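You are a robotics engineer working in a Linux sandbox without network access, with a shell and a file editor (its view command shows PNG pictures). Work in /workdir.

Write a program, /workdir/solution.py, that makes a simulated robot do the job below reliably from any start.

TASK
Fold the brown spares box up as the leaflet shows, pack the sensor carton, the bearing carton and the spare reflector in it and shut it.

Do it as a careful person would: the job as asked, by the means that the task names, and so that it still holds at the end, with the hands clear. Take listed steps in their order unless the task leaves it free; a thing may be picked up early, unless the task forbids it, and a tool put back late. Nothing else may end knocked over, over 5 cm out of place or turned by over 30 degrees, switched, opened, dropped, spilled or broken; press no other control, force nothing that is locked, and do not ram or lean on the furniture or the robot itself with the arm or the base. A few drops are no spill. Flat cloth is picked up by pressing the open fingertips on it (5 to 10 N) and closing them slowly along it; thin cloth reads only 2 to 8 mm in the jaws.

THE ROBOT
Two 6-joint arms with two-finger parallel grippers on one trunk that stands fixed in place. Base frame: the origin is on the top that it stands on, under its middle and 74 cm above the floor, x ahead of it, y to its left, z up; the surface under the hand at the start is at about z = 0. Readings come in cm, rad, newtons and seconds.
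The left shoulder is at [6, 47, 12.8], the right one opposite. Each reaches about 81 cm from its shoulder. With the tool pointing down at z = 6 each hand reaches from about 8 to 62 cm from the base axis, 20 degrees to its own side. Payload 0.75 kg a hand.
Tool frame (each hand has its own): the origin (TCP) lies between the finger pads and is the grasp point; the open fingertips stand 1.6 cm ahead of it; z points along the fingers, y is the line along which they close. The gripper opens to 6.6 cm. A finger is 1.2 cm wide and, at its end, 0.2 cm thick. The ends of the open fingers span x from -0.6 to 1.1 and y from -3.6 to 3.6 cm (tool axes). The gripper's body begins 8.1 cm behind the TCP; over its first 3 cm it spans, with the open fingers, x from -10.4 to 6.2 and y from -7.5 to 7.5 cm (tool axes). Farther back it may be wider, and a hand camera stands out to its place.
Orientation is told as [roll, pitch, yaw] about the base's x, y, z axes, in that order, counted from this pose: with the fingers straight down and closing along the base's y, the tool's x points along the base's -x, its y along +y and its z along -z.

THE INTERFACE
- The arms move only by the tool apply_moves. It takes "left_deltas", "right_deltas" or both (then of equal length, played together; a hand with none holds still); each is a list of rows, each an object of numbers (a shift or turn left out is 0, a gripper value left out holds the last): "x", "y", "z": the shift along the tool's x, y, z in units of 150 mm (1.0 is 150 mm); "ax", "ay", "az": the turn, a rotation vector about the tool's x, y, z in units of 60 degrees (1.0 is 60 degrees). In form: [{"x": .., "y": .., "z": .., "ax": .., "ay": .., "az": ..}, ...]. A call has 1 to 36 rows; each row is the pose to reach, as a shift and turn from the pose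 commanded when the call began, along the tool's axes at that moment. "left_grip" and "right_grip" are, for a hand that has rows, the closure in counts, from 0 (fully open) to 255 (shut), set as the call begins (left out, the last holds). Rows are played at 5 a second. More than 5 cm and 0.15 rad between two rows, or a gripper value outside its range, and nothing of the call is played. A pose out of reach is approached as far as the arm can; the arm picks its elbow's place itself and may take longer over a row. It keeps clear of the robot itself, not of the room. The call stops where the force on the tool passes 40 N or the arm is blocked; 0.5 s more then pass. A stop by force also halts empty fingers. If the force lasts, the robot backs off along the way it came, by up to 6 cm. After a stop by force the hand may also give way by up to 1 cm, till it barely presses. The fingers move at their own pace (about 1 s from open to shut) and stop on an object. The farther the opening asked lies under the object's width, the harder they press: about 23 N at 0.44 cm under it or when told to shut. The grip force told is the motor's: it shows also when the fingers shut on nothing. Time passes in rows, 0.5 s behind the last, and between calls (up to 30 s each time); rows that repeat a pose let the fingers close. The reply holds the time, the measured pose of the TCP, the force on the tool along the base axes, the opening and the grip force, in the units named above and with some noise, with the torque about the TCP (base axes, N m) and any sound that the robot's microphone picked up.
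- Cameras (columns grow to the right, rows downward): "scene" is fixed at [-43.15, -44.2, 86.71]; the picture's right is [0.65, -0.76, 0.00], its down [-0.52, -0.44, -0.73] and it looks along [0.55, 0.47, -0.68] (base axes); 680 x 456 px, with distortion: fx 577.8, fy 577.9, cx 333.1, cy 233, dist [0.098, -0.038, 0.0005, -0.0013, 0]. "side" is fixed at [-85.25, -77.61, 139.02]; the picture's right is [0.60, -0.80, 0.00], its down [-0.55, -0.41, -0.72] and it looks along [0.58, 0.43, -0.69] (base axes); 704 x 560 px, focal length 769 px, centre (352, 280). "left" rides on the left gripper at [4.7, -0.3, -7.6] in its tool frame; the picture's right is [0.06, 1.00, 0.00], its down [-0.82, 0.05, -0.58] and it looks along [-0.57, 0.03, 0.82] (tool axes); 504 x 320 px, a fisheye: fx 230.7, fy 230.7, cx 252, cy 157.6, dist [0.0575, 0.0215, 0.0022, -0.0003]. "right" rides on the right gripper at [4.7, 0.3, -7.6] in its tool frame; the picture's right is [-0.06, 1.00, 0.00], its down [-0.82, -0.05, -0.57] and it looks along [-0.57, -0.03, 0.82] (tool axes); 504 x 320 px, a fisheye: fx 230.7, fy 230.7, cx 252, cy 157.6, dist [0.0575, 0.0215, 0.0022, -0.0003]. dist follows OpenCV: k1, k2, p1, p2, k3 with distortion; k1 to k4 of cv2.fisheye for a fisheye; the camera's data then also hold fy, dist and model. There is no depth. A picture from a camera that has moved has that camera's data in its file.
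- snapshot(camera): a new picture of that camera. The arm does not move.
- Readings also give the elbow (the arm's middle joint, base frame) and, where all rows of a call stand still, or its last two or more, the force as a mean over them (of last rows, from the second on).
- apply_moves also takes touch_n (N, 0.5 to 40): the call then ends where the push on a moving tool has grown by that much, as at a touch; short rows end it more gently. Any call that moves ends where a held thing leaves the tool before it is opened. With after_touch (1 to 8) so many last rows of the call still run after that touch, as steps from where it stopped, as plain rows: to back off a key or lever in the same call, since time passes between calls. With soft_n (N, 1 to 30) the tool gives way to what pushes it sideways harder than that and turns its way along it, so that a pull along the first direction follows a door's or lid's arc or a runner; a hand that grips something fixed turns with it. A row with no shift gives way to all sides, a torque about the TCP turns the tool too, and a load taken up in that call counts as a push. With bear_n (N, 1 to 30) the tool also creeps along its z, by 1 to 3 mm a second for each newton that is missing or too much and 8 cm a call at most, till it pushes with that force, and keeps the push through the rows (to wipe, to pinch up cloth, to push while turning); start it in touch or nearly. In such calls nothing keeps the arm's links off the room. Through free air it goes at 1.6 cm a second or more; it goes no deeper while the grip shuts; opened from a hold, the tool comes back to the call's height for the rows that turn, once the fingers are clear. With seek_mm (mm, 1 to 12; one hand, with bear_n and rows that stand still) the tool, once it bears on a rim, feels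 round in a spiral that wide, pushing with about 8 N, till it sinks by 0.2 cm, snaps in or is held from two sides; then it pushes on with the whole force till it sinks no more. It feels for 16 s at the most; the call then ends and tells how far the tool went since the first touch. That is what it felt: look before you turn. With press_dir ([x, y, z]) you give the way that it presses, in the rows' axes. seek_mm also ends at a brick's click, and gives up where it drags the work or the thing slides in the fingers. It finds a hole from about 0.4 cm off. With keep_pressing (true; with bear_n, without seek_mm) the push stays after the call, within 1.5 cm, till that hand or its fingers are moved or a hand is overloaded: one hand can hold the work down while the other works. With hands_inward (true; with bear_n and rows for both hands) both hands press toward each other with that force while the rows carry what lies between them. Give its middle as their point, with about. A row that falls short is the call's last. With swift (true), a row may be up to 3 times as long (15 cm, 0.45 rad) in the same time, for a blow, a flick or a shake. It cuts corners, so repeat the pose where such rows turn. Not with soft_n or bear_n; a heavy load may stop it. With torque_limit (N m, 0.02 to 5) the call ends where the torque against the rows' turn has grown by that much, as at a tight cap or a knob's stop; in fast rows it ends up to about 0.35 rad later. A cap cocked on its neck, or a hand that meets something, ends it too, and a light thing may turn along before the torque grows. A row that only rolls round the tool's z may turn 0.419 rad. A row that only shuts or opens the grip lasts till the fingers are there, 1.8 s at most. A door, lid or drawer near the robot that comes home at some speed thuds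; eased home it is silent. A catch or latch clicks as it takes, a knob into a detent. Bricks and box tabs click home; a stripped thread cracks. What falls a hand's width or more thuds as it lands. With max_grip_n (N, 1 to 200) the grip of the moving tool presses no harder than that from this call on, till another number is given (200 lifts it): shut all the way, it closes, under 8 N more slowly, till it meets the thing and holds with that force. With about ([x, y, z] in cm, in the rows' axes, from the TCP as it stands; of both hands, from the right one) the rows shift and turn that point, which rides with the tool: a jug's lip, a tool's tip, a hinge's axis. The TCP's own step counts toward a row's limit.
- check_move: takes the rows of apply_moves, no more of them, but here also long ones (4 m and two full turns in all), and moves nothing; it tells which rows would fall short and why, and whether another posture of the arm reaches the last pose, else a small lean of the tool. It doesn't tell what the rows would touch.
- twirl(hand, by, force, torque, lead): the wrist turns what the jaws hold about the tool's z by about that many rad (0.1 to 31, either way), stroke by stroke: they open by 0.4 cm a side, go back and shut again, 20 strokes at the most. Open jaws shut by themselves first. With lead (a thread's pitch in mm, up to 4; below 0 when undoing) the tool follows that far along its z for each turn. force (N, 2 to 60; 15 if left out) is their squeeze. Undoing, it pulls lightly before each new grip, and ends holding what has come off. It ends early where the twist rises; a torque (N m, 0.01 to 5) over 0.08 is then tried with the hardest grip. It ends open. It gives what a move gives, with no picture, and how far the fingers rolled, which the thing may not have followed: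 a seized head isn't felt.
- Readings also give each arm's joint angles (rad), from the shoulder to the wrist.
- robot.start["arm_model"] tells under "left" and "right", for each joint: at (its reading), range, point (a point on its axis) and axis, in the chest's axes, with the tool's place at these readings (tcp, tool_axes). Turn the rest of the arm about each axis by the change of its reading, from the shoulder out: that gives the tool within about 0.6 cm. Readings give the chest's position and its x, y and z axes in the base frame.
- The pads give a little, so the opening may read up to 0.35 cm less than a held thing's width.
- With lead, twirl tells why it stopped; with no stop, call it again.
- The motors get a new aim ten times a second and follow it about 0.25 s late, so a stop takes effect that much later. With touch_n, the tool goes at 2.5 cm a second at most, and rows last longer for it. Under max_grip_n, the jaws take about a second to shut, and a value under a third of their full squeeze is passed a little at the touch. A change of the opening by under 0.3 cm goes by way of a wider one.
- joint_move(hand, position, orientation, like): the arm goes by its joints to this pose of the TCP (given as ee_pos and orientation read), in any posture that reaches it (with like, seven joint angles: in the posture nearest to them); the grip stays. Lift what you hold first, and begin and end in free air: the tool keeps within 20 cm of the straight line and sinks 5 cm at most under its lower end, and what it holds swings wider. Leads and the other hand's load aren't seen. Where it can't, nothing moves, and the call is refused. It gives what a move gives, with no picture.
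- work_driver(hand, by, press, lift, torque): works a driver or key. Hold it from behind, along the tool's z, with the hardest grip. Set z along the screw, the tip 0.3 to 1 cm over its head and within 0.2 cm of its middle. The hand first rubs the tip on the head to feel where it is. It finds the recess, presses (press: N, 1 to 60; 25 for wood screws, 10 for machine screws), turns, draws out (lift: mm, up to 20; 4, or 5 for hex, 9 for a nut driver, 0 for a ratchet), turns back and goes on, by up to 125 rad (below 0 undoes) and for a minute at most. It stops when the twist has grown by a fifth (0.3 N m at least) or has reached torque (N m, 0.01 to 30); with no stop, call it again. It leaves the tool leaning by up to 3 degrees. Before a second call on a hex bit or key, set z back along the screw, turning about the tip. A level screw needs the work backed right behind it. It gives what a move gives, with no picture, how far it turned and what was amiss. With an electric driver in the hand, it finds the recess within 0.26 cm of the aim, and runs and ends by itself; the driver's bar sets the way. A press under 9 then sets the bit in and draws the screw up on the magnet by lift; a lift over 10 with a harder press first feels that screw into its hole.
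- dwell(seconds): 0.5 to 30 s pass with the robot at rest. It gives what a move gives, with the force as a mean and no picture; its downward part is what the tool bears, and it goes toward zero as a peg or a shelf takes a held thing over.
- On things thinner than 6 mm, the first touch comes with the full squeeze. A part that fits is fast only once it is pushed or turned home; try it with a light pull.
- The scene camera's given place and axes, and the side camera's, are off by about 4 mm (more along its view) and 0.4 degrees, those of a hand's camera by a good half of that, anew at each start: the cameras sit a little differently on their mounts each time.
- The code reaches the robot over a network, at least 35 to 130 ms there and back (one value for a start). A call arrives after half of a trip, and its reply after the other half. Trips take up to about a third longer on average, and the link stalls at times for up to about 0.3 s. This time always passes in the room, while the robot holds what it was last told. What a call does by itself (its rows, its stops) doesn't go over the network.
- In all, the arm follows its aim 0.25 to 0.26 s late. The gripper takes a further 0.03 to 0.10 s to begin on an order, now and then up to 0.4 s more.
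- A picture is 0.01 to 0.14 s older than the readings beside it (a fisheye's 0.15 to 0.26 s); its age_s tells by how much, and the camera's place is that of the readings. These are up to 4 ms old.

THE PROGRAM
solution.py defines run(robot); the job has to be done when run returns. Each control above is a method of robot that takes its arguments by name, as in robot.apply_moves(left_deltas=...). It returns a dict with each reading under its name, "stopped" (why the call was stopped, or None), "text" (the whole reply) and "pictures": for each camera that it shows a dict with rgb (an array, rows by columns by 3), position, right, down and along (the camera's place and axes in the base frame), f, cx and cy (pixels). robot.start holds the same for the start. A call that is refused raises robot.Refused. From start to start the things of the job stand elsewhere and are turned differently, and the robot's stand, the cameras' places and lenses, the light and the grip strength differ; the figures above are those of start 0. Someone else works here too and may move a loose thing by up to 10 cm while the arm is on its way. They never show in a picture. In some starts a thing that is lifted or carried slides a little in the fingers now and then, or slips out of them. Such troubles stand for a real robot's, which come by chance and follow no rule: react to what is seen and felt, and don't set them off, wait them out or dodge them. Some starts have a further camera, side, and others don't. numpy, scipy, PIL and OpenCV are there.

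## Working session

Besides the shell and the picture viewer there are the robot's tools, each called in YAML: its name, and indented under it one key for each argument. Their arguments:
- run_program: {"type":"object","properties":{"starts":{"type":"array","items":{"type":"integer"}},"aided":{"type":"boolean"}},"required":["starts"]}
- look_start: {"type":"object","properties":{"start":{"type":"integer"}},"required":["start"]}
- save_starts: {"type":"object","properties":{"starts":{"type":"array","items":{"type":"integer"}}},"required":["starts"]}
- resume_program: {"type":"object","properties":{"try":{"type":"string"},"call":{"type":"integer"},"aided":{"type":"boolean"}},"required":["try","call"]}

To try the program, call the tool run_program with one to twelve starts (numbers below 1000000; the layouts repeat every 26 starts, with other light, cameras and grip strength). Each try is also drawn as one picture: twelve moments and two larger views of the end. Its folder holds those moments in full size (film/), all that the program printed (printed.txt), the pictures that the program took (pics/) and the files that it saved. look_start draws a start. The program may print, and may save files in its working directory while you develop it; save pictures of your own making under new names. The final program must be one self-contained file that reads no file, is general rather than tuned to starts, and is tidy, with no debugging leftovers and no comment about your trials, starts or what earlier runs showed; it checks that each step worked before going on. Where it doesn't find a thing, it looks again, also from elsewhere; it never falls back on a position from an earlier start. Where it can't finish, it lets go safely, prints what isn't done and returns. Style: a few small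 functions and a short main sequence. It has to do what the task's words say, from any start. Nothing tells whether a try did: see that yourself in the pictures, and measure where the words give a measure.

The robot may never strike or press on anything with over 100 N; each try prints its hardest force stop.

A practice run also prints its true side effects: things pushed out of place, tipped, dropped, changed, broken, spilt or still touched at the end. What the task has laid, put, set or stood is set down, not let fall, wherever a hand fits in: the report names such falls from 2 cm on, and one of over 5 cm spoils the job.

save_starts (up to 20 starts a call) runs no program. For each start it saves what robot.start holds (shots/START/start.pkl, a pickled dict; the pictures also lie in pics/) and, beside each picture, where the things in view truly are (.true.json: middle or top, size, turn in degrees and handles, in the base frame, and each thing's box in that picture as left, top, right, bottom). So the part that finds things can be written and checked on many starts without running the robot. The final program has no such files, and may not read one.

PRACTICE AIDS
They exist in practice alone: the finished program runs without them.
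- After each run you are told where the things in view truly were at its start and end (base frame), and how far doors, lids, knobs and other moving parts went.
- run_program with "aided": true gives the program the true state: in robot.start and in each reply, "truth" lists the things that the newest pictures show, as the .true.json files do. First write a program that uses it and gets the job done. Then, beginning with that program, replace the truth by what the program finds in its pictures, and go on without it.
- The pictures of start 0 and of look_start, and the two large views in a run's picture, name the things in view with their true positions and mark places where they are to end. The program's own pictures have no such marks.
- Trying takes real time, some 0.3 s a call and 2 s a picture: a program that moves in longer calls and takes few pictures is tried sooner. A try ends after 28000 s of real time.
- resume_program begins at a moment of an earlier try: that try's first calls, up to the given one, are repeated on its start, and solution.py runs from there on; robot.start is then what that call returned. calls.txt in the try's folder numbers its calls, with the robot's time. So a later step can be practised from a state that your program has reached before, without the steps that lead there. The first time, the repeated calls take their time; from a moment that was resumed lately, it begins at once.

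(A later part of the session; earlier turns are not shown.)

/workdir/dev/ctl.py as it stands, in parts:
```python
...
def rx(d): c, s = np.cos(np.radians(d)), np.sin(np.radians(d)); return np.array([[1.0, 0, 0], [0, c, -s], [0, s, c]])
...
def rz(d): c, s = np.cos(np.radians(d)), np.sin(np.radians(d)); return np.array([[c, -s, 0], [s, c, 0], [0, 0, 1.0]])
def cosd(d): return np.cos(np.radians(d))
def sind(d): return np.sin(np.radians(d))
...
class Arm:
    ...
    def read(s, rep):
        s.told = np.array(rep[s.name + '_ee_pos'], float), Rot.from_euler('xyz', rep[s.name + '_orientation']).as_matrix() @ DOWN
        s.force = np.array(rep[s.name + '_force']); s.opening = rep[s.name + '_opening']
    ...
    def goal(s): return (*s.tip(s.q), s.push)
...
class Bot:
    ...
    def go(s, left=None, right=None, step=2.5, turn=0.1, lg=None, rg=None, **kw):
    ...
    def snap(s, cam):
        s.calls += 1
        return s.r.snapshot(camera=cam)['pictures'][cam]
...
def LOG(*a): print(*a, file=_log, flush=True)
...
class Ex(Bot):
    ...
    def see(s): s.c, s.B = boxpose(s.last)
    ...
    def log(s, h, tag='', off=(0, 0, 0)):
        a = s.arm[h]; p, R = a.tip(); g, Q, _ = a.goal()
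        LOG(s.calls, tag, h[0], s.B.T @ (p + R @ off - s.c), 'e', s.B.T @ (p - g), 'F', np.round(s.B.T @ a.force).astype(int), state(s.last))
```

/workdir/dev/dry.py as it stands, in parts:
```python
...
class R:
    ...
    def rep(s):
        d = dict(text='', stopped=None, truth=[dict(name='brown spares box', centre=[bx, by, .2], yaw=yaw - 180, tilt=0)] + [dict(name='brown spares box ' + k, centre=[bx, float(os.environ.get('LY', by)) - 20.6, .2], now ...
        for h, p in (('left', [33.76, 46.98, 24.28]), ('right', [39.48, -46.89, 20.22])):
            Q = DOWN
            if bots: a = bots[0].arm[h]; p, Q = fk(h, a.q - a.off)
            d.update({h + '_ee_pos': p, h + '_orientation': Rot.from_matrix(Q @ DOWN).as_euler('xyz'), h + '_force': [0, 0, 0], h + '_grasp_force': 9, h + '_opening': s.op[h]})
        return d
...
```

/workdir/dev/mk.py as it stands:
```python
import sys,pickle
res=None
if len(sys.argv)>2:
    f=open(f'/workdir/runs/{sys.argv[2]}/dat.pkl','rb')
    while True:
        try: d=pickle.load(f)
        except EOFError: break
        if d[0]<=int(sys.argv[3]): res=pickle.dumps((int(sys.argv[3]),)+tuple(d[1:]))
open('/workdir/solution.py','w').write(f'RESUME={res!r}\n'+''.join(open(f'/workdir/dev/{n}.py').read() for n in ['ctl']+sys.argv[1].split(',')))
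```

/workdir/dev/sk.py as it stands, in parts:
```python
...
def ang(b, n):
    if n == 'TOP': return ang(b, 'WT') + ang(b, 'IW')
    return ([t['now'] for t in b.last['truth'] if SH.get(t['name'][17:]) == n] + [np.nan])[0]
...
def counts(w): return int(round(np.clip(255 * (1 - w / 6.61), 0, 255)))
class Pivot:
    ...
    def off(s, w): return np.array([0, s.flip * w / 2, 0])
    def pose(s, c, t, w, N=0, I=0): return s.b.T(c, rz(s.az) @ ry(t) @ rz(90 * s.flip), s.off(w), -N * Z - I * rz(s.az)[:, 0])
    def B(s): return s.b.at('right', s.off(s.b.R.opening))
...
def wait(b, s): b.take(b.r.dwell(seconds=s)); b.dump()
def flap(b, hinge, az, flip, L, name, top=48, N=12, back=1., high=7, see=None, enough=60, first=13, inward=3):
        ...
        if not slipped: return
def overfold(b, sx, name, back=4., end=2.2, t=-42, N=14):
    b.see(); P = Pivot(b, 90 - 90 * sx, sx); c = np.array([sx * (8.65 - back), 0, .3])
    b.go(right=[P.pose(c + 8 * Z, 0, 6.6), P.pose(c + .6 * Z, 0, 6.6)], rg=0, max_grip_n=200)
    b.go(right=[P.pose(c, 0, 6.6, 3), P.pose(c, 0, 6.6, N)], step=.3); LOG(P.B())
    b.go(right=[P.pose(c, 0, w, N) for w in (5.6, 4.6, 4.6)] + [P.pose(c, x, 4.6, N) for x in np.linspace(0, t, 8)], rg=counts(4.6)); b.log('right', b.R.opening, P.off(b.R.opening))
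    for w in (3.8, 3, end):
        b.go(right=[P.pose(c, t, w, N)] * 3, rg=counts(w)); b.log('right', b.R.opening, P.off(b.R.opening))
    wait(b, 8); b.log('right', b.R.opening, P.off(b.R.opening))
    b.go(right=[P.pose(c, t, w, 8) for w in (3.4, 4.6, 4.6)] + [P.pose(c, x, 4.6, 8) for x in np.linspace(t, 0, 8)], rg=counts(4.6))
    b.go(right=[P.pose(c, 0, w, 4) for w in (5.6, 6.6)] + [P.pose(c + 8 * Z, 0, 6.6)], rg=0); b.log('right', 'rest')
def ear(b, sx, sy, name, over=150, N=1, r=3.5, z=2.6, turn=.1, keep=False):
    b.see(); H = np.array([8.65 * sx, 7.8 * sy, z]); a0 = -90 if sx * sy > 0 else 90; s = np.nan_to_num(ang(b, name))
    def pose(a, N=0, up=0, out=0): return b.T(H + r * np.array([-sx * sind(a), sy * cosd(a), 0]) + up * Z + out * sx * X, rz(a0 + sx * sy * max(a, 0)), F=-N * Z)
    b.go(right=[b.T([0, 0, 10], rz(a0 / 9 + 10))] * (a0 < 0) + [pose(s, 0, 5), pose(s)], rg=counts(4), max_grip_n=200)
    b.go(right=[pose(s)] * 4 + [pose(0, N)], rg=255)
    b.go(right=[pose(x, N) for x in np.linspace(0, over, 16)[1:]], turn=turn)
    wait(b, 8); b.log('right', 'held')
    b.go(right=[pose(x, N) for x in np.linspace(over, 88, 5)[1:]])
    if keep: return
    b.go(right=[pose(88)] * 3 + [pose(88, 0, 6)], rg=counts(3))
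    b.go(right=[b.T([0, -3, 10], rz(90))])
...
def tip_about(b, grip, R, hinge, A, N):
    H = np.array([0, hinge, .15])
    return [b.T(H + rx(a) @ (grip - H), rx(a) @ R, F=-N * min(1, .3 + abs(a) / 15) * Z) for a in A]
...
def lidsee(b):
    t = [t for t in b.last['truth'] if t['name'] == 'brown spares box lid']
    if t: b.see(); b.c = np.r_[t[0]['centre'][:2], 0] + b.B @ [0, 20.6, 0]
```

```bash
cd /workdir && sed -i "s/h + '_force': \[0, 0, 0\],/h + '_force': [0, 0, 0], h + '_grasp_force': 9,/" dev/dry.py; cat > dev/e28.py <<'E'
def close(b, r=8):
    T = b.T; u = lambda a: np.array([0, -cosd(a), sind(a)]); H = np.array([0, -8.15, .15]); K = np.array([0, -8.15, 4.95]); RH = rx(28) @ rz(90)
    b.go(left=[T([0, 14, 14], rx(-30)), T([0, 8, 6], rx(-30))], lg=255, max_grip_n=200); b.go(left=[T([0, 7.9, 5.05], rx(-30), F=-7 * Z)], step=.4)
    b.go(right=[T([0, -22, 24], rz(90)), T([0, -27, 20], rx(10) @ rz(90)), T([0, -27, 9], rx(10) @ rz(90))], rg=255); b.log('right', 'behind')
    b.go(right=[T(H + 20.8 * u(a) - 2.5 * Z, rx(a / 3.2) @ rz(90)) for a in (40, 50, 60, 70, 80, 88)], step=1); b.log('right', 'up')
    b.go(right=[T(K + r * u(90) - .7 * Y, RH)], step=1); b.log('right', 'low')
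    for A in ((100, 110, 120), (130,), (140,), (150,), (160,), (165,), (170,), (175,), (180,)):
        b.go(right=[T(K + r * u(a) + .5 * u(a - 90), RH, F=3 * u(a + 90)) for a in A], step=.5); b.log('right', A[-1]); LOG([l for l in b.last['truth'] if l['name'].endswith('flap')][:1])
        if A[-1] in (140, 165): b.snap('scene'); b.snap('left')
    b.snap('scene')
def main(robot):
    b = Ex(robot); T = b.T; lidsee(b); P = Pivot(b, -90, 1); c = P.B(); c[2] = .3; LOG(c)
    b.R.cmd = b.R.told
    b.go(right=[P.pose(c, 0, .2, 6)] * 3 + [P.pose(c, x, .2, 8) for x in np.linspace(0, -48, 8)], rg=255, max_grip_n=200); wait(b, 8); b.log('right', 'held')
    b.go(right=[P.pose(c, x, .2, 5) for x in np.linspace(-48, 0, 8)])
    b.go(right=[P.pose(c + .3 * Z, 0, 0)] * 4 + [P.pose(c + 9 * Z, 0, 0)], rg=counts(3)); b.log('right', 'rest'); lidsee(b)
    g = np.array([0, 7.8, 2.2]); R = rz(0); a = ang(b, 'BW')
    b.go(right=[T([0, -15, 20], rx(15) @ rz(45))] + tip_about(b, g + 6 * Z, R, -8.15, [a], 0) + tip_about(b, g, R, -8.15, [a], 0), rg=counts(4)); b.go(right=[b.R.goal()] * 5, rg=255)
    b.c, b.B = np.array([20., -5, 0]), rz(0); b.go(right=tip_about(b, g, R, -8.15, [a, a / 2, 0], 0), step=1)
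    b.go(right=[T(g, R)] * 3 + [T(g + 8 * Z, R), T([0, -5, 24], rz(90))], rg=counts(4)); b.see(); b.log('right', 'upright')
    close(b)
E
python dev/mk.py sk,e28 045_start0 239; tail -4 runs/045_start0/calls.txt; LY=2 A=35 W=0.3 python dev/dry.py 20 -5 0 | tail
```

```text
236 796.2 s dwell
237 798.0 s apply_moves
238 801.0 s apply_moves
239 805.1 s apply_moves
1 right low 1.0
calls 27 []
```

resume_program:
  try: "045_start0"
  call: 239
  aided: true

```text
start 0: the program ran to its end; ended at 862 s after 19 calls; force stops 2, the hardest at 44 N; side effects: spares box front is still touched; spares box lid is still touched; picture: runs/046_start0/film.png
truly, at the start (base frame, cm): brown spares box middle [19.5, -9.6, 0.2], turned -175.0 degrees; sensor carton middle [10.7, 32.7, 1.5], turned -14.0 degrees; brown spares box inside top [19.5, -9.7, 0.3], turned -175.0 degrees; bearing carton middle [8.3, 25.0, 1.4], turned -14.0 degrees; spare reflector middle [5.9, 17.4, 1.3], turned -21.0 degrees; orange wiper middle [35.2, 45.7, 1.9], its own corners [[25.3, 43.6, 2.6], [26.5, 51.3, 0.1], [45.1, 55.6, 0.1], [32.3, 41.2, 1.0]], 28% lying open; brown spares box lid flap middle [22.2, -39.7, 0.2], turned to 0.0 degrees (shut 90.0, open 0.0); brown spares box left lid wing middle [31.4, -29.5, 0.2], turned to 0.0 degrees (shut 90.0, open 0.0); blue t-shirt middle [57.2, 47.6, 4.6], its own corners (two of the hem, then the upper outer ends) [[47.3, 51.9, 0.2], [50.5, 50.0, 0.1], [47.5, 43.6, 3.1], [47.5, 45.1, 0.4]], the middle of its top edge [63.0, 45.4, 7.9], 13% lying open; brown spares box lid middle [21.3, -30.1, 0.2], turned to 0.0 degrees (shut 90.0, open 0.0); brown spares box left back ear middle [31.4, -19.0, 0.2], turned to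 0.0 degrees (shut 90.0, open 0.0); brown spares box right lid wing middle [11.4, -31.3, 0.2], turned to 0.0 degrees (shut 90.0, open 0.0); brown spares box back wall middle [20.4, -20.1, 0.2], turned to -0.0 degrees (shut 90.0, open 0.0); spares tray middle [8.3, 25.0, 0.7], turned -17.0 degrees; brown spares box left side middle [30.5, -8.6, 0.2], turned to 0.0 degrees (shut 90.0, open 0.0); leaflet middle [48.7, -5.2, 13.3], turned -106.0 degrees
truly, at the end (base frame, cm): brown spares box middle [20.3, -4.8, 0.8], turned -179.0 degrees; sensor carton middle [10.7, 32.7, 1.5], turned -14.0 degrees; brown spares box inside top [20.3, -5.0, 1.0], turned -179.0 degrees; bearing carton middle [8.3, 25.0, 1.4], turned -14.0 degrees; spare reflector middle [5.9, 17.4, 1.3], turned -21.0 degrees; brown spares box wall top middle [20.1, 3.3, 5.0], turned to 78.6 degrees (shut 90.0, open 0.0); brown spares box lid middle [20.4, -6.9, 11.5], turned to 41.2 degrees (shut 90.0, open 0.0); brown spares box front wall middle [20.1, 3.5, 2.6], turned to 90.2 degrees (shut 90.0, open 0.0); brown spares box inner wall middle [20.2, 2.8, 2.8], turned to 100.3 degrees (shut 90.0, open 0.0); brown spares box right front ear middle [14.4, 3.0, 2.6], turned to 90.6 degrees (shut 90.0, open 0.0); brown spares box lid flap middle [20.2, 0.3, 15.6], turned to 75.8 degrees (shut 90.0, open 0.0); brown spares box right lid wing middle [11.6, -5.7, 10.4], turned to 71.8 degrees (shut 90.0, open 0.0); brown spares box left lid wing middle [29.1, -5.3, 10.4], turned to 71.5 degrees (shut 90.0, open 0.0); brown spares box back wall middle [20.5, -12.7, 3.9], turned to 91.0 degrees (shut 90.0, open 0.0); brown spares box right back ear middle [14.4, -11.9, 3.8], turned to 103.7 degrees (shut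 90.0, open 0.0); brown spares box left back ear middle [26.6, -11.6, 3.8], turned to 103.7 degrees (shut 90.0, open 0.0)
truly, parts that move: brown spares box lid flap turns from 90 (shut) to 0 (open) degrees: 0 at the start, 0 to 129.4 on the way, 75.8 at the end; brown spares box left lid wing turns from 90 (shut) to 0 (open) degrees: 0 at the start, 0 to 72.6 on the way, 71.5 at the end; brown spares box lid turns from 90 (shut) to 0 (open) degrees: 0 at the start, -0.9 to 41.9 on the way, 41.2 at the end; brown spares box left back ear turns from 90 (shut) to 0 (open) degrees: 0 at the start, 0 to 103.7 on the way, 103.7 at the end; brown spares box right lid wing turns from 90 (shut) to 0 (open) degrees: 0 at the start, 0 to 123.7 on the way, 71.8 at the end; brown spares box back wall turns from 90 (shut) to 0 (open) degrees: -0 at the start, -0 to 91.1 on the way, 91 at the end; brown spares box left side turns from 90 (shut) to 0 (open) degrees: 0 at the start, 0 to 88.7 on the way, 88.7 at the end; brown spares box right back ear turns from 90 (shut) to 0 (open) degrees: 87.6 at the start, 87 to 103.7 on the way, 103.7 at the end
```

```bash
cd /workdir && ./lg "" 9000 | sed 's/S+=89 S-=89//; s/BE+=88 BE-=88//'
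```

```text
[ -0.16 -28.15   0.3 ]
241 held r [ -0.1  -27.83   0.48] e [0.07 0.39 0.11] F [-1 -2  6] box [19.2, -1.2, 4.8] 3 t35  BE+=87 BE-=87 BW=34 LID=1 W+=72 W-=73 FL=129
243 rest r [  0.05 -27.94   9.57] e [0.21 0.21 0.27] F [ 0  0 -1] box [19.3, -1.3, 4.7] 2 t34  BE+=87 BE-=87 BW=34 LID=-1 W+=72 W-=73 FL=76
247 upright r [ 0.1  -5.47 24.54] e [ 0.1  -0.27  0.54] F [0 2 2] box [20.0, -4.8, 0.2] 0 t0  BE+=87 BE-=87 WT=79 BW=36 LID=-1 W+=72 W-=73 FL=76
250 behind r [  0.03 -27.1    9.11] e [ 0.03 -0.1   0.11] F [0 0 2] box [20.1, -5.0, 0.2] 0 t0  BE+=87 BE-=87 FW=90 WT=79 IW=100 LID=-1 W+=72 W-=73 FL=76
251 up r [ 0.04 -8.79 18.94] e [0.04 0.08 0.5 ] F [-1 -2 -1] box [20.1, -4.9, 0.2] 1 t0  BE-=89 FW=90 WT=79 IW=100 BW=86 LID=6 W+=72 W-=73 FL=76
252 low r [-0.08 -8.91 13.25] e [-0.08 -0.06  0.3 ] F [1 1 1] box [20.1, -4.9, 0.2] 1 t0  BE-=89 FW=90 WT=79 IW=100 BW=86 LID=7 W+=72 W-=73 FL=76
253 120 r [ 0.01 -4.58 12.57] e [ 0.01 -0.    0.44] F [ 0 -4 -1] box [20.1, -4.9, 0.2] 1 t0 S-=89 BE+=90 BE-=90 FW=90 WT=79 IW=100 BW=90 LID=28 W+=72 W-=73 FL=76
[{'name': 'brown spares box lid flap', 'centre': [20.1, -3.8, 17.9], 'handles': [[20.1, -2.6, 17.5]], 'moves': 'turns', 'axis': [-1.0, -0.01, 0.0], 'pivot': [20.1, -5.7, 18.4], 'now': 75.8, 'shut_open': [90.0, 0.0]}]
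254 130 r [ 0.   -3.38 11.79] e [0.   0.01 0.39] F [-1 -4  1] box [20.1, -4.9, 0.2] 1 t0 S-=89 BE+=90 BE-=90 FW=90 WT=79 IW=100 BW=90 LID=38 W+=72 W-=73 FL=76
[{'name': 'brown spares box lid flap', 'centre': [20.1, -1.8, 16.2], 'handles': [[20.1, -0.7, 15.7]], 'moves': 'turns', 'axis': [-1.0, -0.01, 0.0], 'pivot': [20.1, -3.6, 17.0], 'now': 75.8, 'shut_open': [90.0, 0.0]}]
255 140 r [ 0.07 -2.55 11.49] e [ 0.07 -0.2   1.02] F [ -4 -17  12] box [20.1, -4.9, 0.3] 1 t1 S-=88 BE+=94 BE-=94 FW=91 WT=79 IW=100 BW=91 LID=42 W+=72 W-=72 FL=76
[{'name': 'brown spares box lid flap', 'centre': [20.1, -0.6, 15.3], 'handles': [[20.1, 0.5, 14.7]], 'moves': 'turns', 'axis': [-1.0, -0.01, 0.0], 'pivot': [20.1, -2.3, 16.3], 'now': 75.8, 'shut_open': [90.0, 0.0]}]
  !! ['stopped in row 3 (right hand): the force on the tool passed its limit at 40 N (the readings are from after the stop); the commanded pose is now the measured one']
```

```bash
cd /workdir; ls runs/046_start0/pics | head; python - <<'E'
import cv2,glob
f=sorted(glob.glob('/workdir/runs/046_start0/pics/*.png'))
a=cv2.imread([x for x in f if 'scene' in x][-1]); b=cv2.imread([x for x in f if 'left' in x][-1])
a=cv2.resize(a[190:370,300:480],None,fx=4,fy=4,interpolation=cv2.INTER_CUBIC); b=cv2.resize(b,(1134,720),interpolation=cv2.INTER_CUBIC)
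cv2.imwrite('/tmp/m.png',cv2.hconcat([a,b]))
E
```

```text
316_scene.json
316_scene.png
317_left.json
317_left.png
```

View /tmp/m.png

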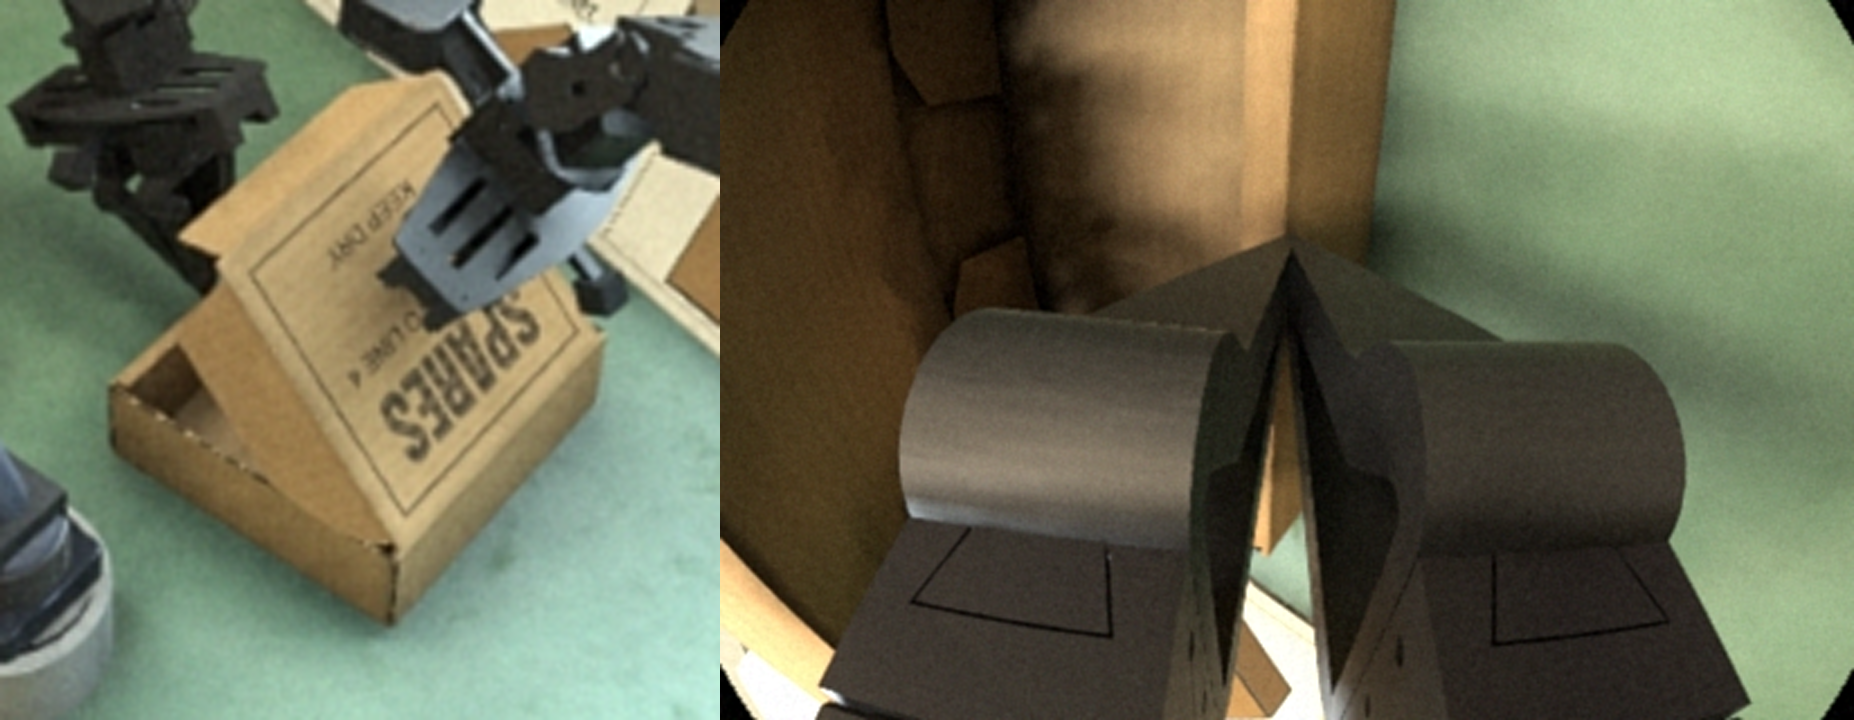

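```bash
cd /workdir && python - <<'E'
s=open('dev/sk.py').read()
a=s.index('def overfold('); z=s.index('def ear(')
s=s[:a]+'''def overfold(b, hinge, az, flip, back=3., end=1.6, t=-40, N=10):
    P = Pivot(b, az, flip); n = rz(az)[:, 0]; c = np.r_[hinge, .3] - back * n; W = back + 2.6; m = back + .5
    b.go(right=[P.pose(c + 7 * Z, 0, W), P.pose(c + .6 * Z, 0, W)], rg=counts(W), max_grip_n=200)
    b.go(right=[P.pose(c, 0, W, 3), P.pose(c, 0, W, N)], step=.3); LOG(P.B())
    b.go(right=[P.pose(c, 0, w, N) for w in (W - 1, m, m)] + [P.pose(c, x, m, N) for x in np.linspace(0, t, 8)], rg=counts(m)); b.log('right', b.R.opening, P.off(b.R.opening))
    for w in (m - .9, end):
        b.go(right=[P.pose(c, t, w, N, 2)] * 3, rg=counts(w))
    wait(b, 8); b.log('right', b.R.opening, P.off(b.R.opening))
    b.go(right=[P.pose(c + .3 * Z, t, w, 0) for w in (end + 1, m, m)] + [P.pose(c + .4 * Z, x, m, 0) for x in np.linspace(t, 0, 8)], rg=counts(m))
    b.go(right=[P.pose(c + .5 * Z, 0, w) for w in (W - 1, W)] + [P.pose(c + 7 * Z, 0, W)], rg=counts(W)); b.log('right', 'rest')
'''+s[z:]
e=open('dev/e28.py').read()
s+=e[:e.index('def main')].replace("; LOG([l for l in b.last['truth'] if l['name'].endswith('flap')][:1])","")
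s+='''def upright(b, to):
    T = b.T; lidsee(b); g = np.array([0, 7.8, 2.2]); R = rz(0); a = ang(b, 'BW')
    b.go(right=[T([0, -15, 20], rx(15) @ rz(45))] + tip_about(b, g + 6 * Z, R, -8.15, [a], 0) + tip_about(b, g, R, -8.15, [a], 0), rg=counts(4)); b.go(right=[b.R.goal()] * 5, rg=255)
    b.c, b.B = np.r_[to, 0.], rz(0); b.go(right=tip_about(b, g, R, -8.15, [a, a / 2, 0], 0), step=1)
    b.go(right=[T(g, R)] * 3 + [T(g + 8 * Z, R), T([0, -5, 24], rz(90))], rg=counts(4)); b.see(); b.log('right', 'upright')
'''
open('dev/sk.py','w').write(s)
E
cat > dev/e29.py <<'E'
def main(robot):
    b = Ex(robot); T = b.T
    lidsee(b); overfold(b, [0, -28.25], -90, 1, end=1.3, t=-42)
    lidsee(b); overfold(b, [8.25, -22], 0, 1, end=1.7)
    lidsee(b); overfold(b, [-8.25, -22], 180, -1, end=1.7)
    upright(b, [20, -5]); close(b); wait(b, 8); b.log('right', 'held')
    b.go(right=[T([0, -1, 12], rx(28) @ rz(90))], step=.5); b.log('right', 'free'); wait(b, 8); b.log('right', 'free'); b.snap('scene')
E
python dev/mk.py sk,e29 046_start0 243; LY=0 A=35 W=0.3 python dev/dry.py 20 -5 0 | tail
```

```text
calls 51 []
```

resume_program:
  try: "046_start0"
  call: 243
  aided: true

```text
start 0: the program ran to its end; ended at 937 s after 39 calls; force stops 2, the hardest at 44 N; side effects: spares box roll is still touched; spares box lid is still touched; picture: runs/047_start0/film.png
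truly, at the start (base frame, cm): brown spares box middle [19.5, -9.6, 0.2], turned -175.0 degrees; sensor carton middle [10.7, 32.7, 1.5], turned -14.0 degrees; brown spares box inside top [19.5, -9.7, 0.3], turned -175.0 degrees; bearing carton middle [8.3, 25.0, 1.4], turned -14.0 degrees; spare reflector middle [5.9, 17.4, 1.3], turned -21.0 degrees; orange wiper middle [35.2, 45.7, 1.9], its own corners [[25.3, 43.6, 2.6], [26.5, 51.3, 0.1], [45.1, 55.6, 0.1], [32.3, 41.2, 1.0]], 28% lying open; brown spares box lid flap middle [22.2, -39.7, 0.2], turned to 0.0 degrees (shut 90.0, open 0.0); brown spares box left lid wing middle [31.4, -29.5, 0.2], turned to 0.0 degrees (shut 90.0, open 0.0); blue t-shirt middle [57.2, 47.6, 4.6], its own corners (two of the hem, then the upper outer ends) [[47.3, 51.9, 0.2], [50.5, 50.0, 0.1], [47.5, 43.6, 3.1], [47.5, 45.1, 0.4]], the middle of its top edge [63.0, 45.4, 7.9], 13% lying open; brown spares box lid middle [21.3, -30.1, 0.2], turned to 0.0 degrees (shut 90.0, open 0.0); brown spares box left back ear middle [31.4, -19.0, 0.2], turned to 0.0 degrees (shut 90.0, open 0.0); brown spares box right lid wing middle [11.4, -31.3, 0.2], turned to 0.0 degrees (shut 90.0, open 0.0); brown spares box back wall middle [20.4, -20.1, 0.2], turned to -0.0 degrees (shut 90.0, open 0.0); spares tray middle [8.3, 25.0, 0.7], turned -17.0 degrees; brown spares box left side middle [30.5, -8.6, 0.2], turned to 0.0 degrees (shut 90.0, open 0.0); leaflet middle [48.7, -5.2, 13.3], turned -106.0 degrees
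truly, at the end (base frame, cm): brown spares box middle [20.2, -4.7, 0.6], turned -178.0 degrees; sensor carton middle [10.7, 32.7, 1.5], turned -14.0 degrees; brown spares box inside top [20.2, -4.9, 0.7], turned -178.0 degrees; bearing carton middle [8.3, 25.0, 1.4], turned -14.0 degrees; spare reflector middle [5.9, 17.4, 1.3], turned -21.0 degrees; brown spares box wall top middle [19.9, 3.3, 5.0], turned to 78.6 degrees (shut 90.0, open 0.0); brown spares box lid middle [20.3, -7.1, 11.2], turned to 41.1 degrees (shut 90.0, open 0.0); brown spares box front wall middle [19.8, 3.5, 2.6], turned to 90.4 degrees (shut 90.0, open 0.0); brown spares box inner wall middle [19.9, 2.8, 2.7], turned to 100.4 degrees (shut 90.0, open 0.0); brown spares box right front ear middle [14.1, 3.0, 2.6], turned to 90.0 degrees (shut 90.0, open 0.0); brown spares box lid flap middle [20.0, 0.0, 15.5], turned to 78.7 degrees (shut 90.0, open 0.0); brown spares box left lid wing middle [28.0, -5.3, 10.1], turned to 103.2 degrees (shut 90.0, open 0.0); brown spares box right lid wing middle [11.4, -6.0, 10.2], turned to 71.8 degrees (shut 90.0, open 0.0); brown spares box back wall middle [20.5, -12.7, 3.4], turned to 91.1 degrees (shut 90.0, open 0.0); brown spares box right back ear middle [14.4, -12.0, 3.4], turned to 104.1 degrees (shut 90.0, open 0.0); brown spares box left back ear middle [26.5, -11.5, 3.4], turned to 104.3 degrees (shut 90.0, open 0.0)
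truly, parts that move: brown spares box lid flap turns from 90 (shut) to 0 (open) degrees: 0 at the start, 0 to 134.2 on the way, 78.7 at the end; brown spares box left lid wing turns from 90 (shut) to 0 (open) degrees: 0 at the start, 0 to 172 on the way, 103.2 at the end; brown spares box lid turns from 90 (shut) to 0 (open) degrees: 0 at the start, -1.2 to 42 on the way, 41.1 at the end; brown spares box left back ear turns from 90 (shut) to 0 (open) degrees: 0 at the start, 0 to 104.4 on the way, 104.3 at the end; brown spares box right lid wing turns from 90 (shut) to 0 (open) degrees: 0 at the start, 0 to 87.9 on the way, 71.8 at the end; brown spares box back wall turns from 90 (shut) to 0 (open) degrees: -0 at the start, -0 to 91.1 on the way, 91.1 at the end; brown spares box left side turns from 90 (shut) to 0 (open) degrees: 0 at the start, 0 to 88.8 on the way, 88.8 at the end; brown spares box right back ear turns from 90 (shut) to 0 (open) degrees: 87.1 at the start, 86.8 to 104.2 on the way, 104.1 at the end
```

```bash
cd /workdir && ./lg "" 9000 | sed -E 's/S[+-]=8[89] ?//g; s/BE[+-]=8[789] ?//g; s/FW=90 //; s/WT=(79|80) //; s/IW=100 //'
```

```text
[ -0.07 -25.37   0.22]
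246 3.39 r [ -0.27 -25.5    0.26] e [-0.26 -0.2  -0.08] F [-3 -4  7] box [19.3, -1.6, 4.8] 2 t34 BW=34 W+=72 W-=73 FL=112
249 1.25 r [ -0.   -25.2    0.33] e [-0.    0.06  0.01] F [ 0 -4  6] box [19.3, 0.1, 4.7] 2 t34 BW=34 W+=72 W-=73 FL=132
251 rest r [  0.08 -28.08   7.57] e [ 0.08 -0.03  0.27] F [0 0 0] box [19.4, 1.1, 4.6] 3 t33 BW=34 W+=72 W-=73 FL=79
[  5.18 -22.09   0.2 ]
254 3.45 r [  5.09 -22.12   0.24] e [-0.17 -0.12 -0.08] F [-1  1  9] box [19.4, 1.1, 4.6] 3 t33 BW=33 W+=109 W-=73 FL=79
257 1.62 r [  5.46 -22.42   0.22] e [ 0.18 -0.42 -0.1 ] F [ 3  1 10] box [19.4, 1.4, 4.6] -2 t33 BW=33 W+=112 W-=72 FL=79
259 rest r [  8.14 -21.74   7.79] e [0.09 0.26 0.49] F [ 1  0 -1] box [19.1, 2.6, 0.9] -3 t5 BW=32 LID=-1 W+=73 W-=72 FL=79
[ -5.09 -21.78   0.43]
262 3.39 r [ -5.41 -21.87   0.45] e [-0.12  0.12  0.11] F [-2  0  9] box [17.3, 3.0, 4.7] -32 t34 BW=34 W+=172 W-=73 FL=79
265 1.51 r [ -5.43 -21.92   0.52] e [-0.1   0.08  0.16] F [-4 -4 12] box [17.4, 2.9, 4.7] -32 t34 BW=34 W+=172 W-=73 FL=79
267 rest r [ -7.9  -21.93   7.46] e [0.15 0.07 0.16] F [ 1  0 -2] box [18.1, 3.0, 4.7] -33 t33 BW=34 W+=104 W-=74 FL=79
271 upright r [ 0.27 -5.41 24.43] e [ 0.16 -0.31  0.43] F [2 3 1] box [19.8, -4.9, 0.2] 1 t0 BW=35 LID=-1 W+=103 W-=73 FL=79
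274 behind r [  0.18 -27.08   9.17] e [ 0.18 -0.08  0.17] F [0 1 1] box [19.8, -4.9, 0.2] 1 t0 FW=91 LID=-1 W+=103 W-=73 FL=79
275 up r [ 0.12 -8.97 18.78] e [ 0.12 -0.1   0.34] F [-1 -1 -1] box [19.9, -4.9, 0.2] 1 t0 BW=85 LID=6 W+=103 W-=73 FL=79
276 low r [ 0.   -8.92 13.33] e [ 0.   -0.07  0.38] F [ 1 -1  2] box [19.9, -4.9, 0.2] 1 t0 BW=86 LID=7 W+=103 W-=73 FL=79
277 120 r [ 0.01 -4.64 12.51] e [ 0.01 -0.06  0.38] F [-1 -4  1] box [19.9, -5.0, 0.2] 1 t0 BE+=90 BE-=90 BW=90 LID=28 W+=103 W-=73 FL=79
278 130 r [ 0.04 -3.47 11.77] e [ 0.04 -0.07  0.37] F [ 0 -4  0] box [19.9, -5.0, 0.2] 1 t0 BE+=90 BE-=90 BW=90 LID=37 W+=103 W-=73 FL=79
279 140 r [ 0.08 -2.72 11.3 ] e [ 0.08 -0.38  0.83] F [ -4 -15  13] box [19.9, -5.0, 0.2] 1 t0 BE+=93 BE-=93 FW=91 BW=91 LID=42 W+=103 W-=72 FL=79
  !! ['stopped in row 3 (right hand): the force on the tool passed its limit at 40 N (the readings are from after the stop); the commanded pose is now the measured one']
```

```bash
cd /workdir && python - <<'E'
s=open('dev/sk.py').read()
s=s.replace("back=3., end=1.6, t=-40, N=10","back=4., end=2.2, t=-40, N=14").replace("P.pose(c, 0, W, N)], step=.3); LOG(P.B())","P.pose(c, 0, W, N)], step=.3); LOG(P.B()); c[2] = P.B()[2]")
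s=s.replace("[P.pose(c, x, m, N) for x in np.linspace(0, t, 8)]","[P.pose(c, x, m, N, 2) for x in np.linspace(0, t, 8)]")
open('dev/sk.py','w').write(s)
E
sed -i 's/end=1.3/end=1.75/; s/end=1.7)/end=2.25)/' dev/e29.py; python dev/mk.py sk,e29 046_start0 243
```

```text
(no output)
```

resume_program:
  try: "046_start0"
  call: 243
  aided: true

```text
start 0: the program ran to its end; ended at 937 s after 40 calls; force stops 2, the hardest at 44 N; side effects: spares box front is still touched; spares box lid is still touched; picture: runs/048_start0/film.png
truly, at the start (base frame, cm): brown spares box middle [19.5, -9.6, 0.2], turned -175.0 degrees; sensor carton middle [10.7, 32.7, 1.5], turned -14.0 degrees; brown spares box inside top [19.5, -9.7, 0.3], turned -175.0 degrees; bearing carton middle [8.3, 25.0, 1.4], turned -14.0 degrees; spare reflector middle [5.9, 17.4, 1.3], turned -21.0 degrees; orange wiper middle [35.2, 45.7, 1.9], its own corners [[25.3, 43.6, 2.6], [26.5, 51.3, 0.1], [45.1, 55.6, 0.1], [32.3, 41.2, 1.0]], 28% lying open; brown spares box lid flap middle [22.2, -39.7, 0.2], turned to 0.0 degrees (shut 90.0, open 0.0); brown spares box left lid wing middle [31.4, -29.5, 0.2], turned to 0.0 degrees (shut 90.0, open 0.0); blue t-shirt middle [57.2, 47.6, 4.6], its own corners (two of the hem, then the upper outer ends) [[47.3, 51.9, 0.2], [50.5, 50.0, 0.1], [47.5, 43.6, 3.1], [47.5, 45.1, 0.4]], the middle of its top edge [63.0, 45.4, 7.9], 13% lying open; brown spares box lid middle [21.3, -30.1, 0.2], turned to 0.0 degrees (shut 90.0, open 0.0); brown spares box left back ear middle [31.4, -19.0, 0.2], turned to 0.0 degrees (shut 90.0, open 0.0); brown spares box right lid wing middle [11.4, -31.3, 0.2], turned to 0.0 degrees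 (shut 90.0, open 0.0); brown spares box back wall middle [20.4, -20.1, 0.2], turned to -0.0 degrees (shut 90.0, open 0.0); spares tray middle [8.3, 25.0, 0.7], turned -17.0 degrees; brown spares box left side middle [30.5, -8.6, 0.2], turned to 0.0 degrees (shut 90.0, open 0.0); leaflet middle [48.7, -5.2, 13.3], turned -106.0 degrees
truly, at the end (base frame, cm): brown spares box middle [20.3, 1.6, 0.7], turned -171.0 degrees; sensor carton middle [10.7, 32.7, 1.5], turned -14.0 degrees; brown spares box inside top [20.4, 1.4, 0.9], turned -171.0 degrees; bearing carton middle [8.3, 25.0, 1.4], turned -14.0 degrees; spare reflector middle [5.9, 17.4, 1.3], turned -21.0 degrees; brown spares box wall top middle [19.0, 9.6, 5.0], turned to 79.3 degrees (shut 90.0, open 0.0); brown spares box lid middle [20.7, -0.5, 11.4], turned to 41.1 degrees (shut 90.0, open 0.0); brown spares box front wall middle [19.0, 9.8, 2.6], turned to 90.2 degrees (shut 90.0, open 0.0); brown spares box inner wall middle [19.1, 9.1, 2.7], turned to 99.7 degrees (shut 90.0, open 0.0); brown spares box right front ear middle [13.3, 8.5, 2.6], turned to 90.6 degrees (shut 90.0, open 0.0); brown spares box lid flap middle [19.6, 6.3, 15.2], turned to 90.9 degrees (shut 90.0, open 0.0); brown spares box right lid wing middle [11.8, -0.5, 10.3], turned to 73.7 degrees (shut 90.0, open 0.0); brown spares box left lid wing middle [28.7, 2.3, 10.3], turned to 84.2 degrees (shut 90.0, open 0.0); brown spares box back wall middle [21.6, -6.2, 3.7], turned to 91.3 degrees (shut 90.0, open 0.0); brown spares box right back ear middle [15.3, -6.0, 3.7], turned to 109.1 degrees (shut 90.0, open 0.0); brown spares box left back ear middle [27.5, -4.1, 3.7], turned to 109.1 degrees (shut 90.0, open 0.0)
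truly, parts that move: brown spares box lid flap turns from 90 (shut) to 0 (open) degrees: 0 at the start, 0 to 158.3 on the way, 90.9 at the end; brown spares box left lid wing turns from 90 (shut) to 0 (open) degrees: 0 at the start, 0 to 143.1 on the way, 84.2 at the end; brown spares box lid turns from 90 (shut) to 0 (open) degrees: 0 at the start, -1.3 to 42.1 on the way, 41.1 at the end; brown spares box left back ear turns from 90 (shut) to 0 (open) degrees: 0 at the start, 0 to 109.3 on the way, 109.1 at the end; brown spares box right lid wing turns from 90 (shut) to 0 (open) degrees: 0 at the start, 0 to 126.7 on the way, 73.7 at the end; brown spares box back wall turns from 90 (shut) to 0 (open) degrees: -0 at the start, -0 to 91.3 on the way, 91.3 at the end; brown spares box left side turns from 90 (shut) to 0 (open) degrees: 0 at the start, 0 to 88.7 on the way, 88.7 at the end; brown spares box right back ear turns from 90 (shut) to 0 (open) degrees: 87.1 at the start, 86.9 to 109.2 on the way, 109.1 at the end
```

```bash
cd /workdir && ./lg "" 9000 | sed -E 's/S[+-]=8[89] ?//g; s/BE[+-]=8[789] ?//g; s/FW=90 //; s/WT=(79|80) //; s/IW=100 //'
```

```text
[ -0.08 -24.42   0.21]
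246 4.29 r [ -0.31 -24.54   0.24] e [-0.3  -0.2  -0.04] F [-3 -6 13] box [19.2, -1.6, 4.7] 2 t34 BW=34 W+=72 W-=73 FL=113
249 1.54 r [ -0.11 -24.61   0.3 ] e [-0.11 -0.28  0.02] F [-2 -6 12] box [19.2, -1.6, 4.7] 2 t34 BW=34 W+=72 W-=73 FL=158
251 rest r [  0.1  -27.57   7.48] e [ 0.1  -0.02  0.27] F [-1 -1 -1] box [19.4, -0.3, 4.5] 3 t32 BW=32 LID=-1 W+=72 W-=72 FL=93
[  4.27 -22.03   0.24]
254 4.35 r [  4.03 -22.06   0.22] e [-0.26 -0.06 -0.08] F [-1  2 16] box [19.3, -0.5, 4.5] 3 t33 BW=32 W+=108 W-=72 FL=93
257 2.12 r [  4.4  -22.17   0.21] e [ 0.09 -0.15 -0.06] F [ 3  3 13] box [19.3, -0.5, 4.5] 2 t33 BW=32 W+=140 W-=72 FL=93
259 rest r [  7.65 -21.76   7.66] e [0.1  0.24 0.42] F [ 0  0 -2] box [19.0, -0.4, 4.5] 1 t32 BW=33 W+=84 W-=72 FL=93
[ -4.29 -22.09   0.24]
262 4.35 r [ -4.42 -22.09   0.27] e [-0.11 -0.11 -0.02] F [-4 -2 13] box [18.9, -0.5, 4.6] 1 t33 BW=33 W+=84 W-=111 FL=93
265 2.06 r [ -4.61 -22.16   0.37] e [-0.28 -0.17  0.07] F [-8 -3 14] box [19.1, -0.2, 4.5] 4 t32 BW=32 W+=84 W-=127 FL=93
267 rest r [ -7.35 -21.92   7.4 ] e [0.2  0.08 0.16] F [ 0  0 -2] box [19.6, 1.4, 0.8] 5 t5 BW=32 LID=-1 W+=84 W-=75 FL=93
271 upright r [ -1.54 -11.8   24.37] e [ 0.16 -0.43  0.37] F [1 3 1] box [20.1, 1.5, 0.2] 8 t0 BW=37 LID=-1 W+=84 W-=75 FL=91
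274 behind r [  0.14 -27.17   9.22] e [ 0.14 -0.17  0.22] F [0 1 1] box [20.1, 1.4, 0.2] 8 t0 LID=-1 W+=84 W-=75 FL=91
275 up r [ 0.15 -9.02 18.91] e [ 0.15 -0.15  0.47] F [-2 -4 -1] box [20.1, 1.4, 0.2] 8 t0 BW=86 LID=6 W+=84 W-=75 FL=91
276 low r [-0.07 -8.96 13.48] e [-0.07 -0.11  0.53] F [ 0 -1  1] box [20.1, 1.4, 0.2] 8 t0 BW=86 LID=6 W+=84 W-=75 FL=91
277 120 r [-0.06 -4.61 12.62] e [-0.06 -0.03  0.49] F [-1 -5  0] box [20.1, 1.4, 0.2] 8 t0 BE-=90 BW=90 LID=28 W+=84 W-=75 FL=91
278 130 r [-0.07 -3.34 11.83] e [-0.07  0.05  0.43] F [-1 -4  0] box [20.1, 1.4, 0.2] 8 t0 BE+=90 BE-=90 BW=90 LID=37 W+=84 W-=75 FL=91
279 140 r [-0.04 -2.68 11.37] e [-0.04 -0.34  0.89] F [ -5 -15  10] box [20.1, 1.4, 0.2] 8 t0 BE+=93 BE-=94 BW=91 LID=42 W+=84 W-=74 FL=91
282 150 r [ 0.09 -1.97 11.81] e [ 0.09 -0.5   2.43] F [-11 -25  22] box [20.2, 1.5, 0.6] 8 t4 FE-=91 BE+=104 BE-=104 FW=91 BW=91 LID=42 W+=84 W-=74 FL=91
  !! ['stopped in row 3 (right hand): the force on the tool passed its limit at 42 N (the readings are from after the stop); the commanded pose is now the measured one']
```

```bash
cd /workdir
python - <<'E'
s=open('dev/sk.py').read()
s=s.replace("t=-40, N=14","t=-40, N=19").replace("""    for w in (m - .9, end):
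        b.go(right=[P.pose(c, t, w, N, 2)] * 3""","""    for w in np.linspace(m, end, 6)[1:]:
        b.go(right=[P.pose(c, t, w, N, 3.5)] * 3""")
s=s.replace("""    b.go(right=[P.pose(c + .3 * Z, t, w, 0) for w in (end + 1, m, m)] + [P.pose(c + .4 * Z, x, m, 0) for x in np.linspace(t, 0, 8)], rg=counts(m))
    b.go(right=[P.pose(c + .5 * Z, 0, w) for w in (W - 1, W)]""","""    for w, x in zip(np.linspace(end, W, 6)[1:], (t, t, t * .8, t * .5, 0)): b.go(right=[P.pose(c, x, w, 8)], rg=counts(w))
    b.go(right=[P.pose(c + .5 * Z, 0, W)]""")
open('dev/sk.py','w').write(s)
E
cat > dev/e29.py <<'E'
def main(robot):
    b = Ex(robot); T = b.T
    lidsee(b); overfold(b, [-8.25, -22], 180, -1, end=2.25)
    if b.last['truth'][0]['tilt'] > 20: upright(b, [20, -5])
    b.see(); close(b); wait(b, 8); b.log('right', 'held')
    b.go(right=[T([0, -1, 12], rx(28) @ rz(90))], step=.5); b.log('right', 'free'); wait(b, 8); b.log('right', 'free'); b.snap('scene')
E
python dev/mk.py sk,e29 048_start0 259
```

```text
(no output)
```

resume_program:
  try: "048_start0"
  call: 259
  aided: true

```text
start 0: the program ran to its end; ended at 969 s after 42 calls; force stops 1, the hardest at 44 N; side effects: spares box roll is still touched; spares box lid is still touched; picture: runs/049_start0/film.png
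truly, at the start (base frame, cm): brown spares box middle [19.5, -9.6, 0.2], turned -175.0 degrees; sensor carton middle [10.7, 32.7, 1.5], turned -14.0 degrees; brown spares box inside top [19.5, -9.7, 0.3], turned -175.0 degrees; bearing carton middle [8.3, 25.0, 1.4], turned -14.0 degrees; spare reflector middle [5.9, 17.4, 1.3], turned -21.0 degrees; orange wiper middle [35.2, 45.7, 1.9], its own corners [[25.3, 43.6, 2.6], [26.5, 51.3, 0.1], [45.1, 55.6, 0.1], [32.3, 41.2, 1.0]], 28% lying open; brown spares box lid flap middle [22.2, -39.7, 0.2], turned to 0.0 degrees (shut 90.0, open 0.0); brown spares box left lid wing middle [31.4, -29.5, 0.2], turned to 0.0 degrees (shut 90.0, open 0.0); blue t-shirt middle [57.2, 47.6, 4.6], its own corners (two of the hem, then the upper outer ends) [[47.3, 51.9, 0.2], [50.5, 50.0, 0.1], [47.5, 43.6, 3.1], [47.5, 45.1, 0.4]], the middle of its top edge [63.0, 45.4, 7.9], 13% lying open; brown spares box lid middle [21.3, -30.1, 0.2], turned to 0.0 degrees (shut 90.0, open 0.0); brown spares box left back ear middle [31.4, -19.0, 0.2], turned to 0.0 degrees (shut 90.0, open 0.0); brown spares box right lid wing middle [11.4, -31.3, 0.2], turned to 0.0 degrees (shut 90.0, open 0.0); brown spares box back wall middle [20.4, -20.1, 0.2], turned to -0.0 degrees (shut 90.0, open 0.0); spares tray middle [8.3, 25.0, 0.7], turned -17.0 degrees; brown spares box left side middle [30.5, -8.6, 0.2], turned to 0.0 degrees (shut 90.0, open 0.0); leaflet middle [48.7, -5.2, 13.3], turned -106.0 degrees
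truly, at the end (base frame, cm): brown spares box middle [20.3, -5.0, 0.2], turned -180.0 degrees; sensor carton middle [10.7, 32.7, 1.5], turned -14.0 degrees; brown spares box inside top [20.3, -5.2, 0.3], turned -180.0 degrees; bearing carton middle [8.3, 25.0, 1.4], turned -14.0 degrees; spare reflector middle [5.9, 17.4, 1.3], turned -21.0 degrees; brown spares box wall top middle [20.2, 2.7, 5.0], turned to 81.7 degrees (shut 90.0, open 0.0); brown spares box front wall middle [20.2, 3.1, 2.6], turned to 90.6 degrees (shut 90.0, open 0.0); brown spares box inner wall middle [20.2, 2.4, 2.7], turned to 97.4 degrees (shut 90.0, open 0.0); brown spares box lid middle [20.3, -8.5, 10.1], turned to 57.9 degrees (shut 90.0, open 0.0); brown spares box lid flap middle [20.2, -1.6, 13.9], turned to 89.7 degrees (shut 90.0, open 0.0); brown spares box right front ear middle [14.4, 2.7, 2.6], turned to 90.8 degrees (shut 90.0, open 0.0); brown spares box left lid wing middle [28.6, -6.9, 9.0], turned to 85.2 degrees (shut 90.0, open 0.0); brown spares box right lid wing middle [12.0, -7.1, 9.0], turned to 88.6 degrees (shut 90.0, open 0.0); brown spares box right side middle [11.6, -5.1, 2.6], turned to 88.9 degrees (shut 90.0, open 0.0); brown spares box left side middle [29.0, -4.9, 2.6], turned to 88.8 degrees (shut 90.0, open 0.0); brown spares box back wall middle [20.3, -13.6, 2.5], turned to 79.1 degrees (shut 90.0, open 0.0)
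truly, parts that move: brown spares box lid flap turns from 90 (shut) to 0 (open) degrees: 0 at the start, 0 to 158.3 on the way, 89.7 at the end; brown spares box left lid wing turns from 90 (shut) to 0 (open) degrees: 0 at the start, 0 to 143.1 on the way, 85.2 at the end; brown spares box lid turns from 90 (shut) to 0 (open) degrees: 0 at the start, -0.9 to 73.7 on the way, 57.9 at the end; brown spares box left back ear turns from 90 (shut) to 0 (open) degrees: 0 at the start, 0 to 90.1 on the way, 90.1 at the end; brown spares box right lid wing turns from 90 (shut) to 0 (open) degrees: 0 at the start, 0 to 150.3 on the way, 88.6 at the end; brown spares box back wall turns from 90 (shut) to 0 (open) degrees: -0 at the start, -0 to 91.5 on the way, 79.1 at the end; brown spares box left side turns from 90 (shut) to 0 (open) degrees: 0 at the start, 0 to 88.8 on the way, 88.8 at the end; brown spares box right back ear turns from 90 (shut) to 0 (open) degrees: 87.1 at the start, 86.9 to 115.4 on the way, 115.4 at the end
```

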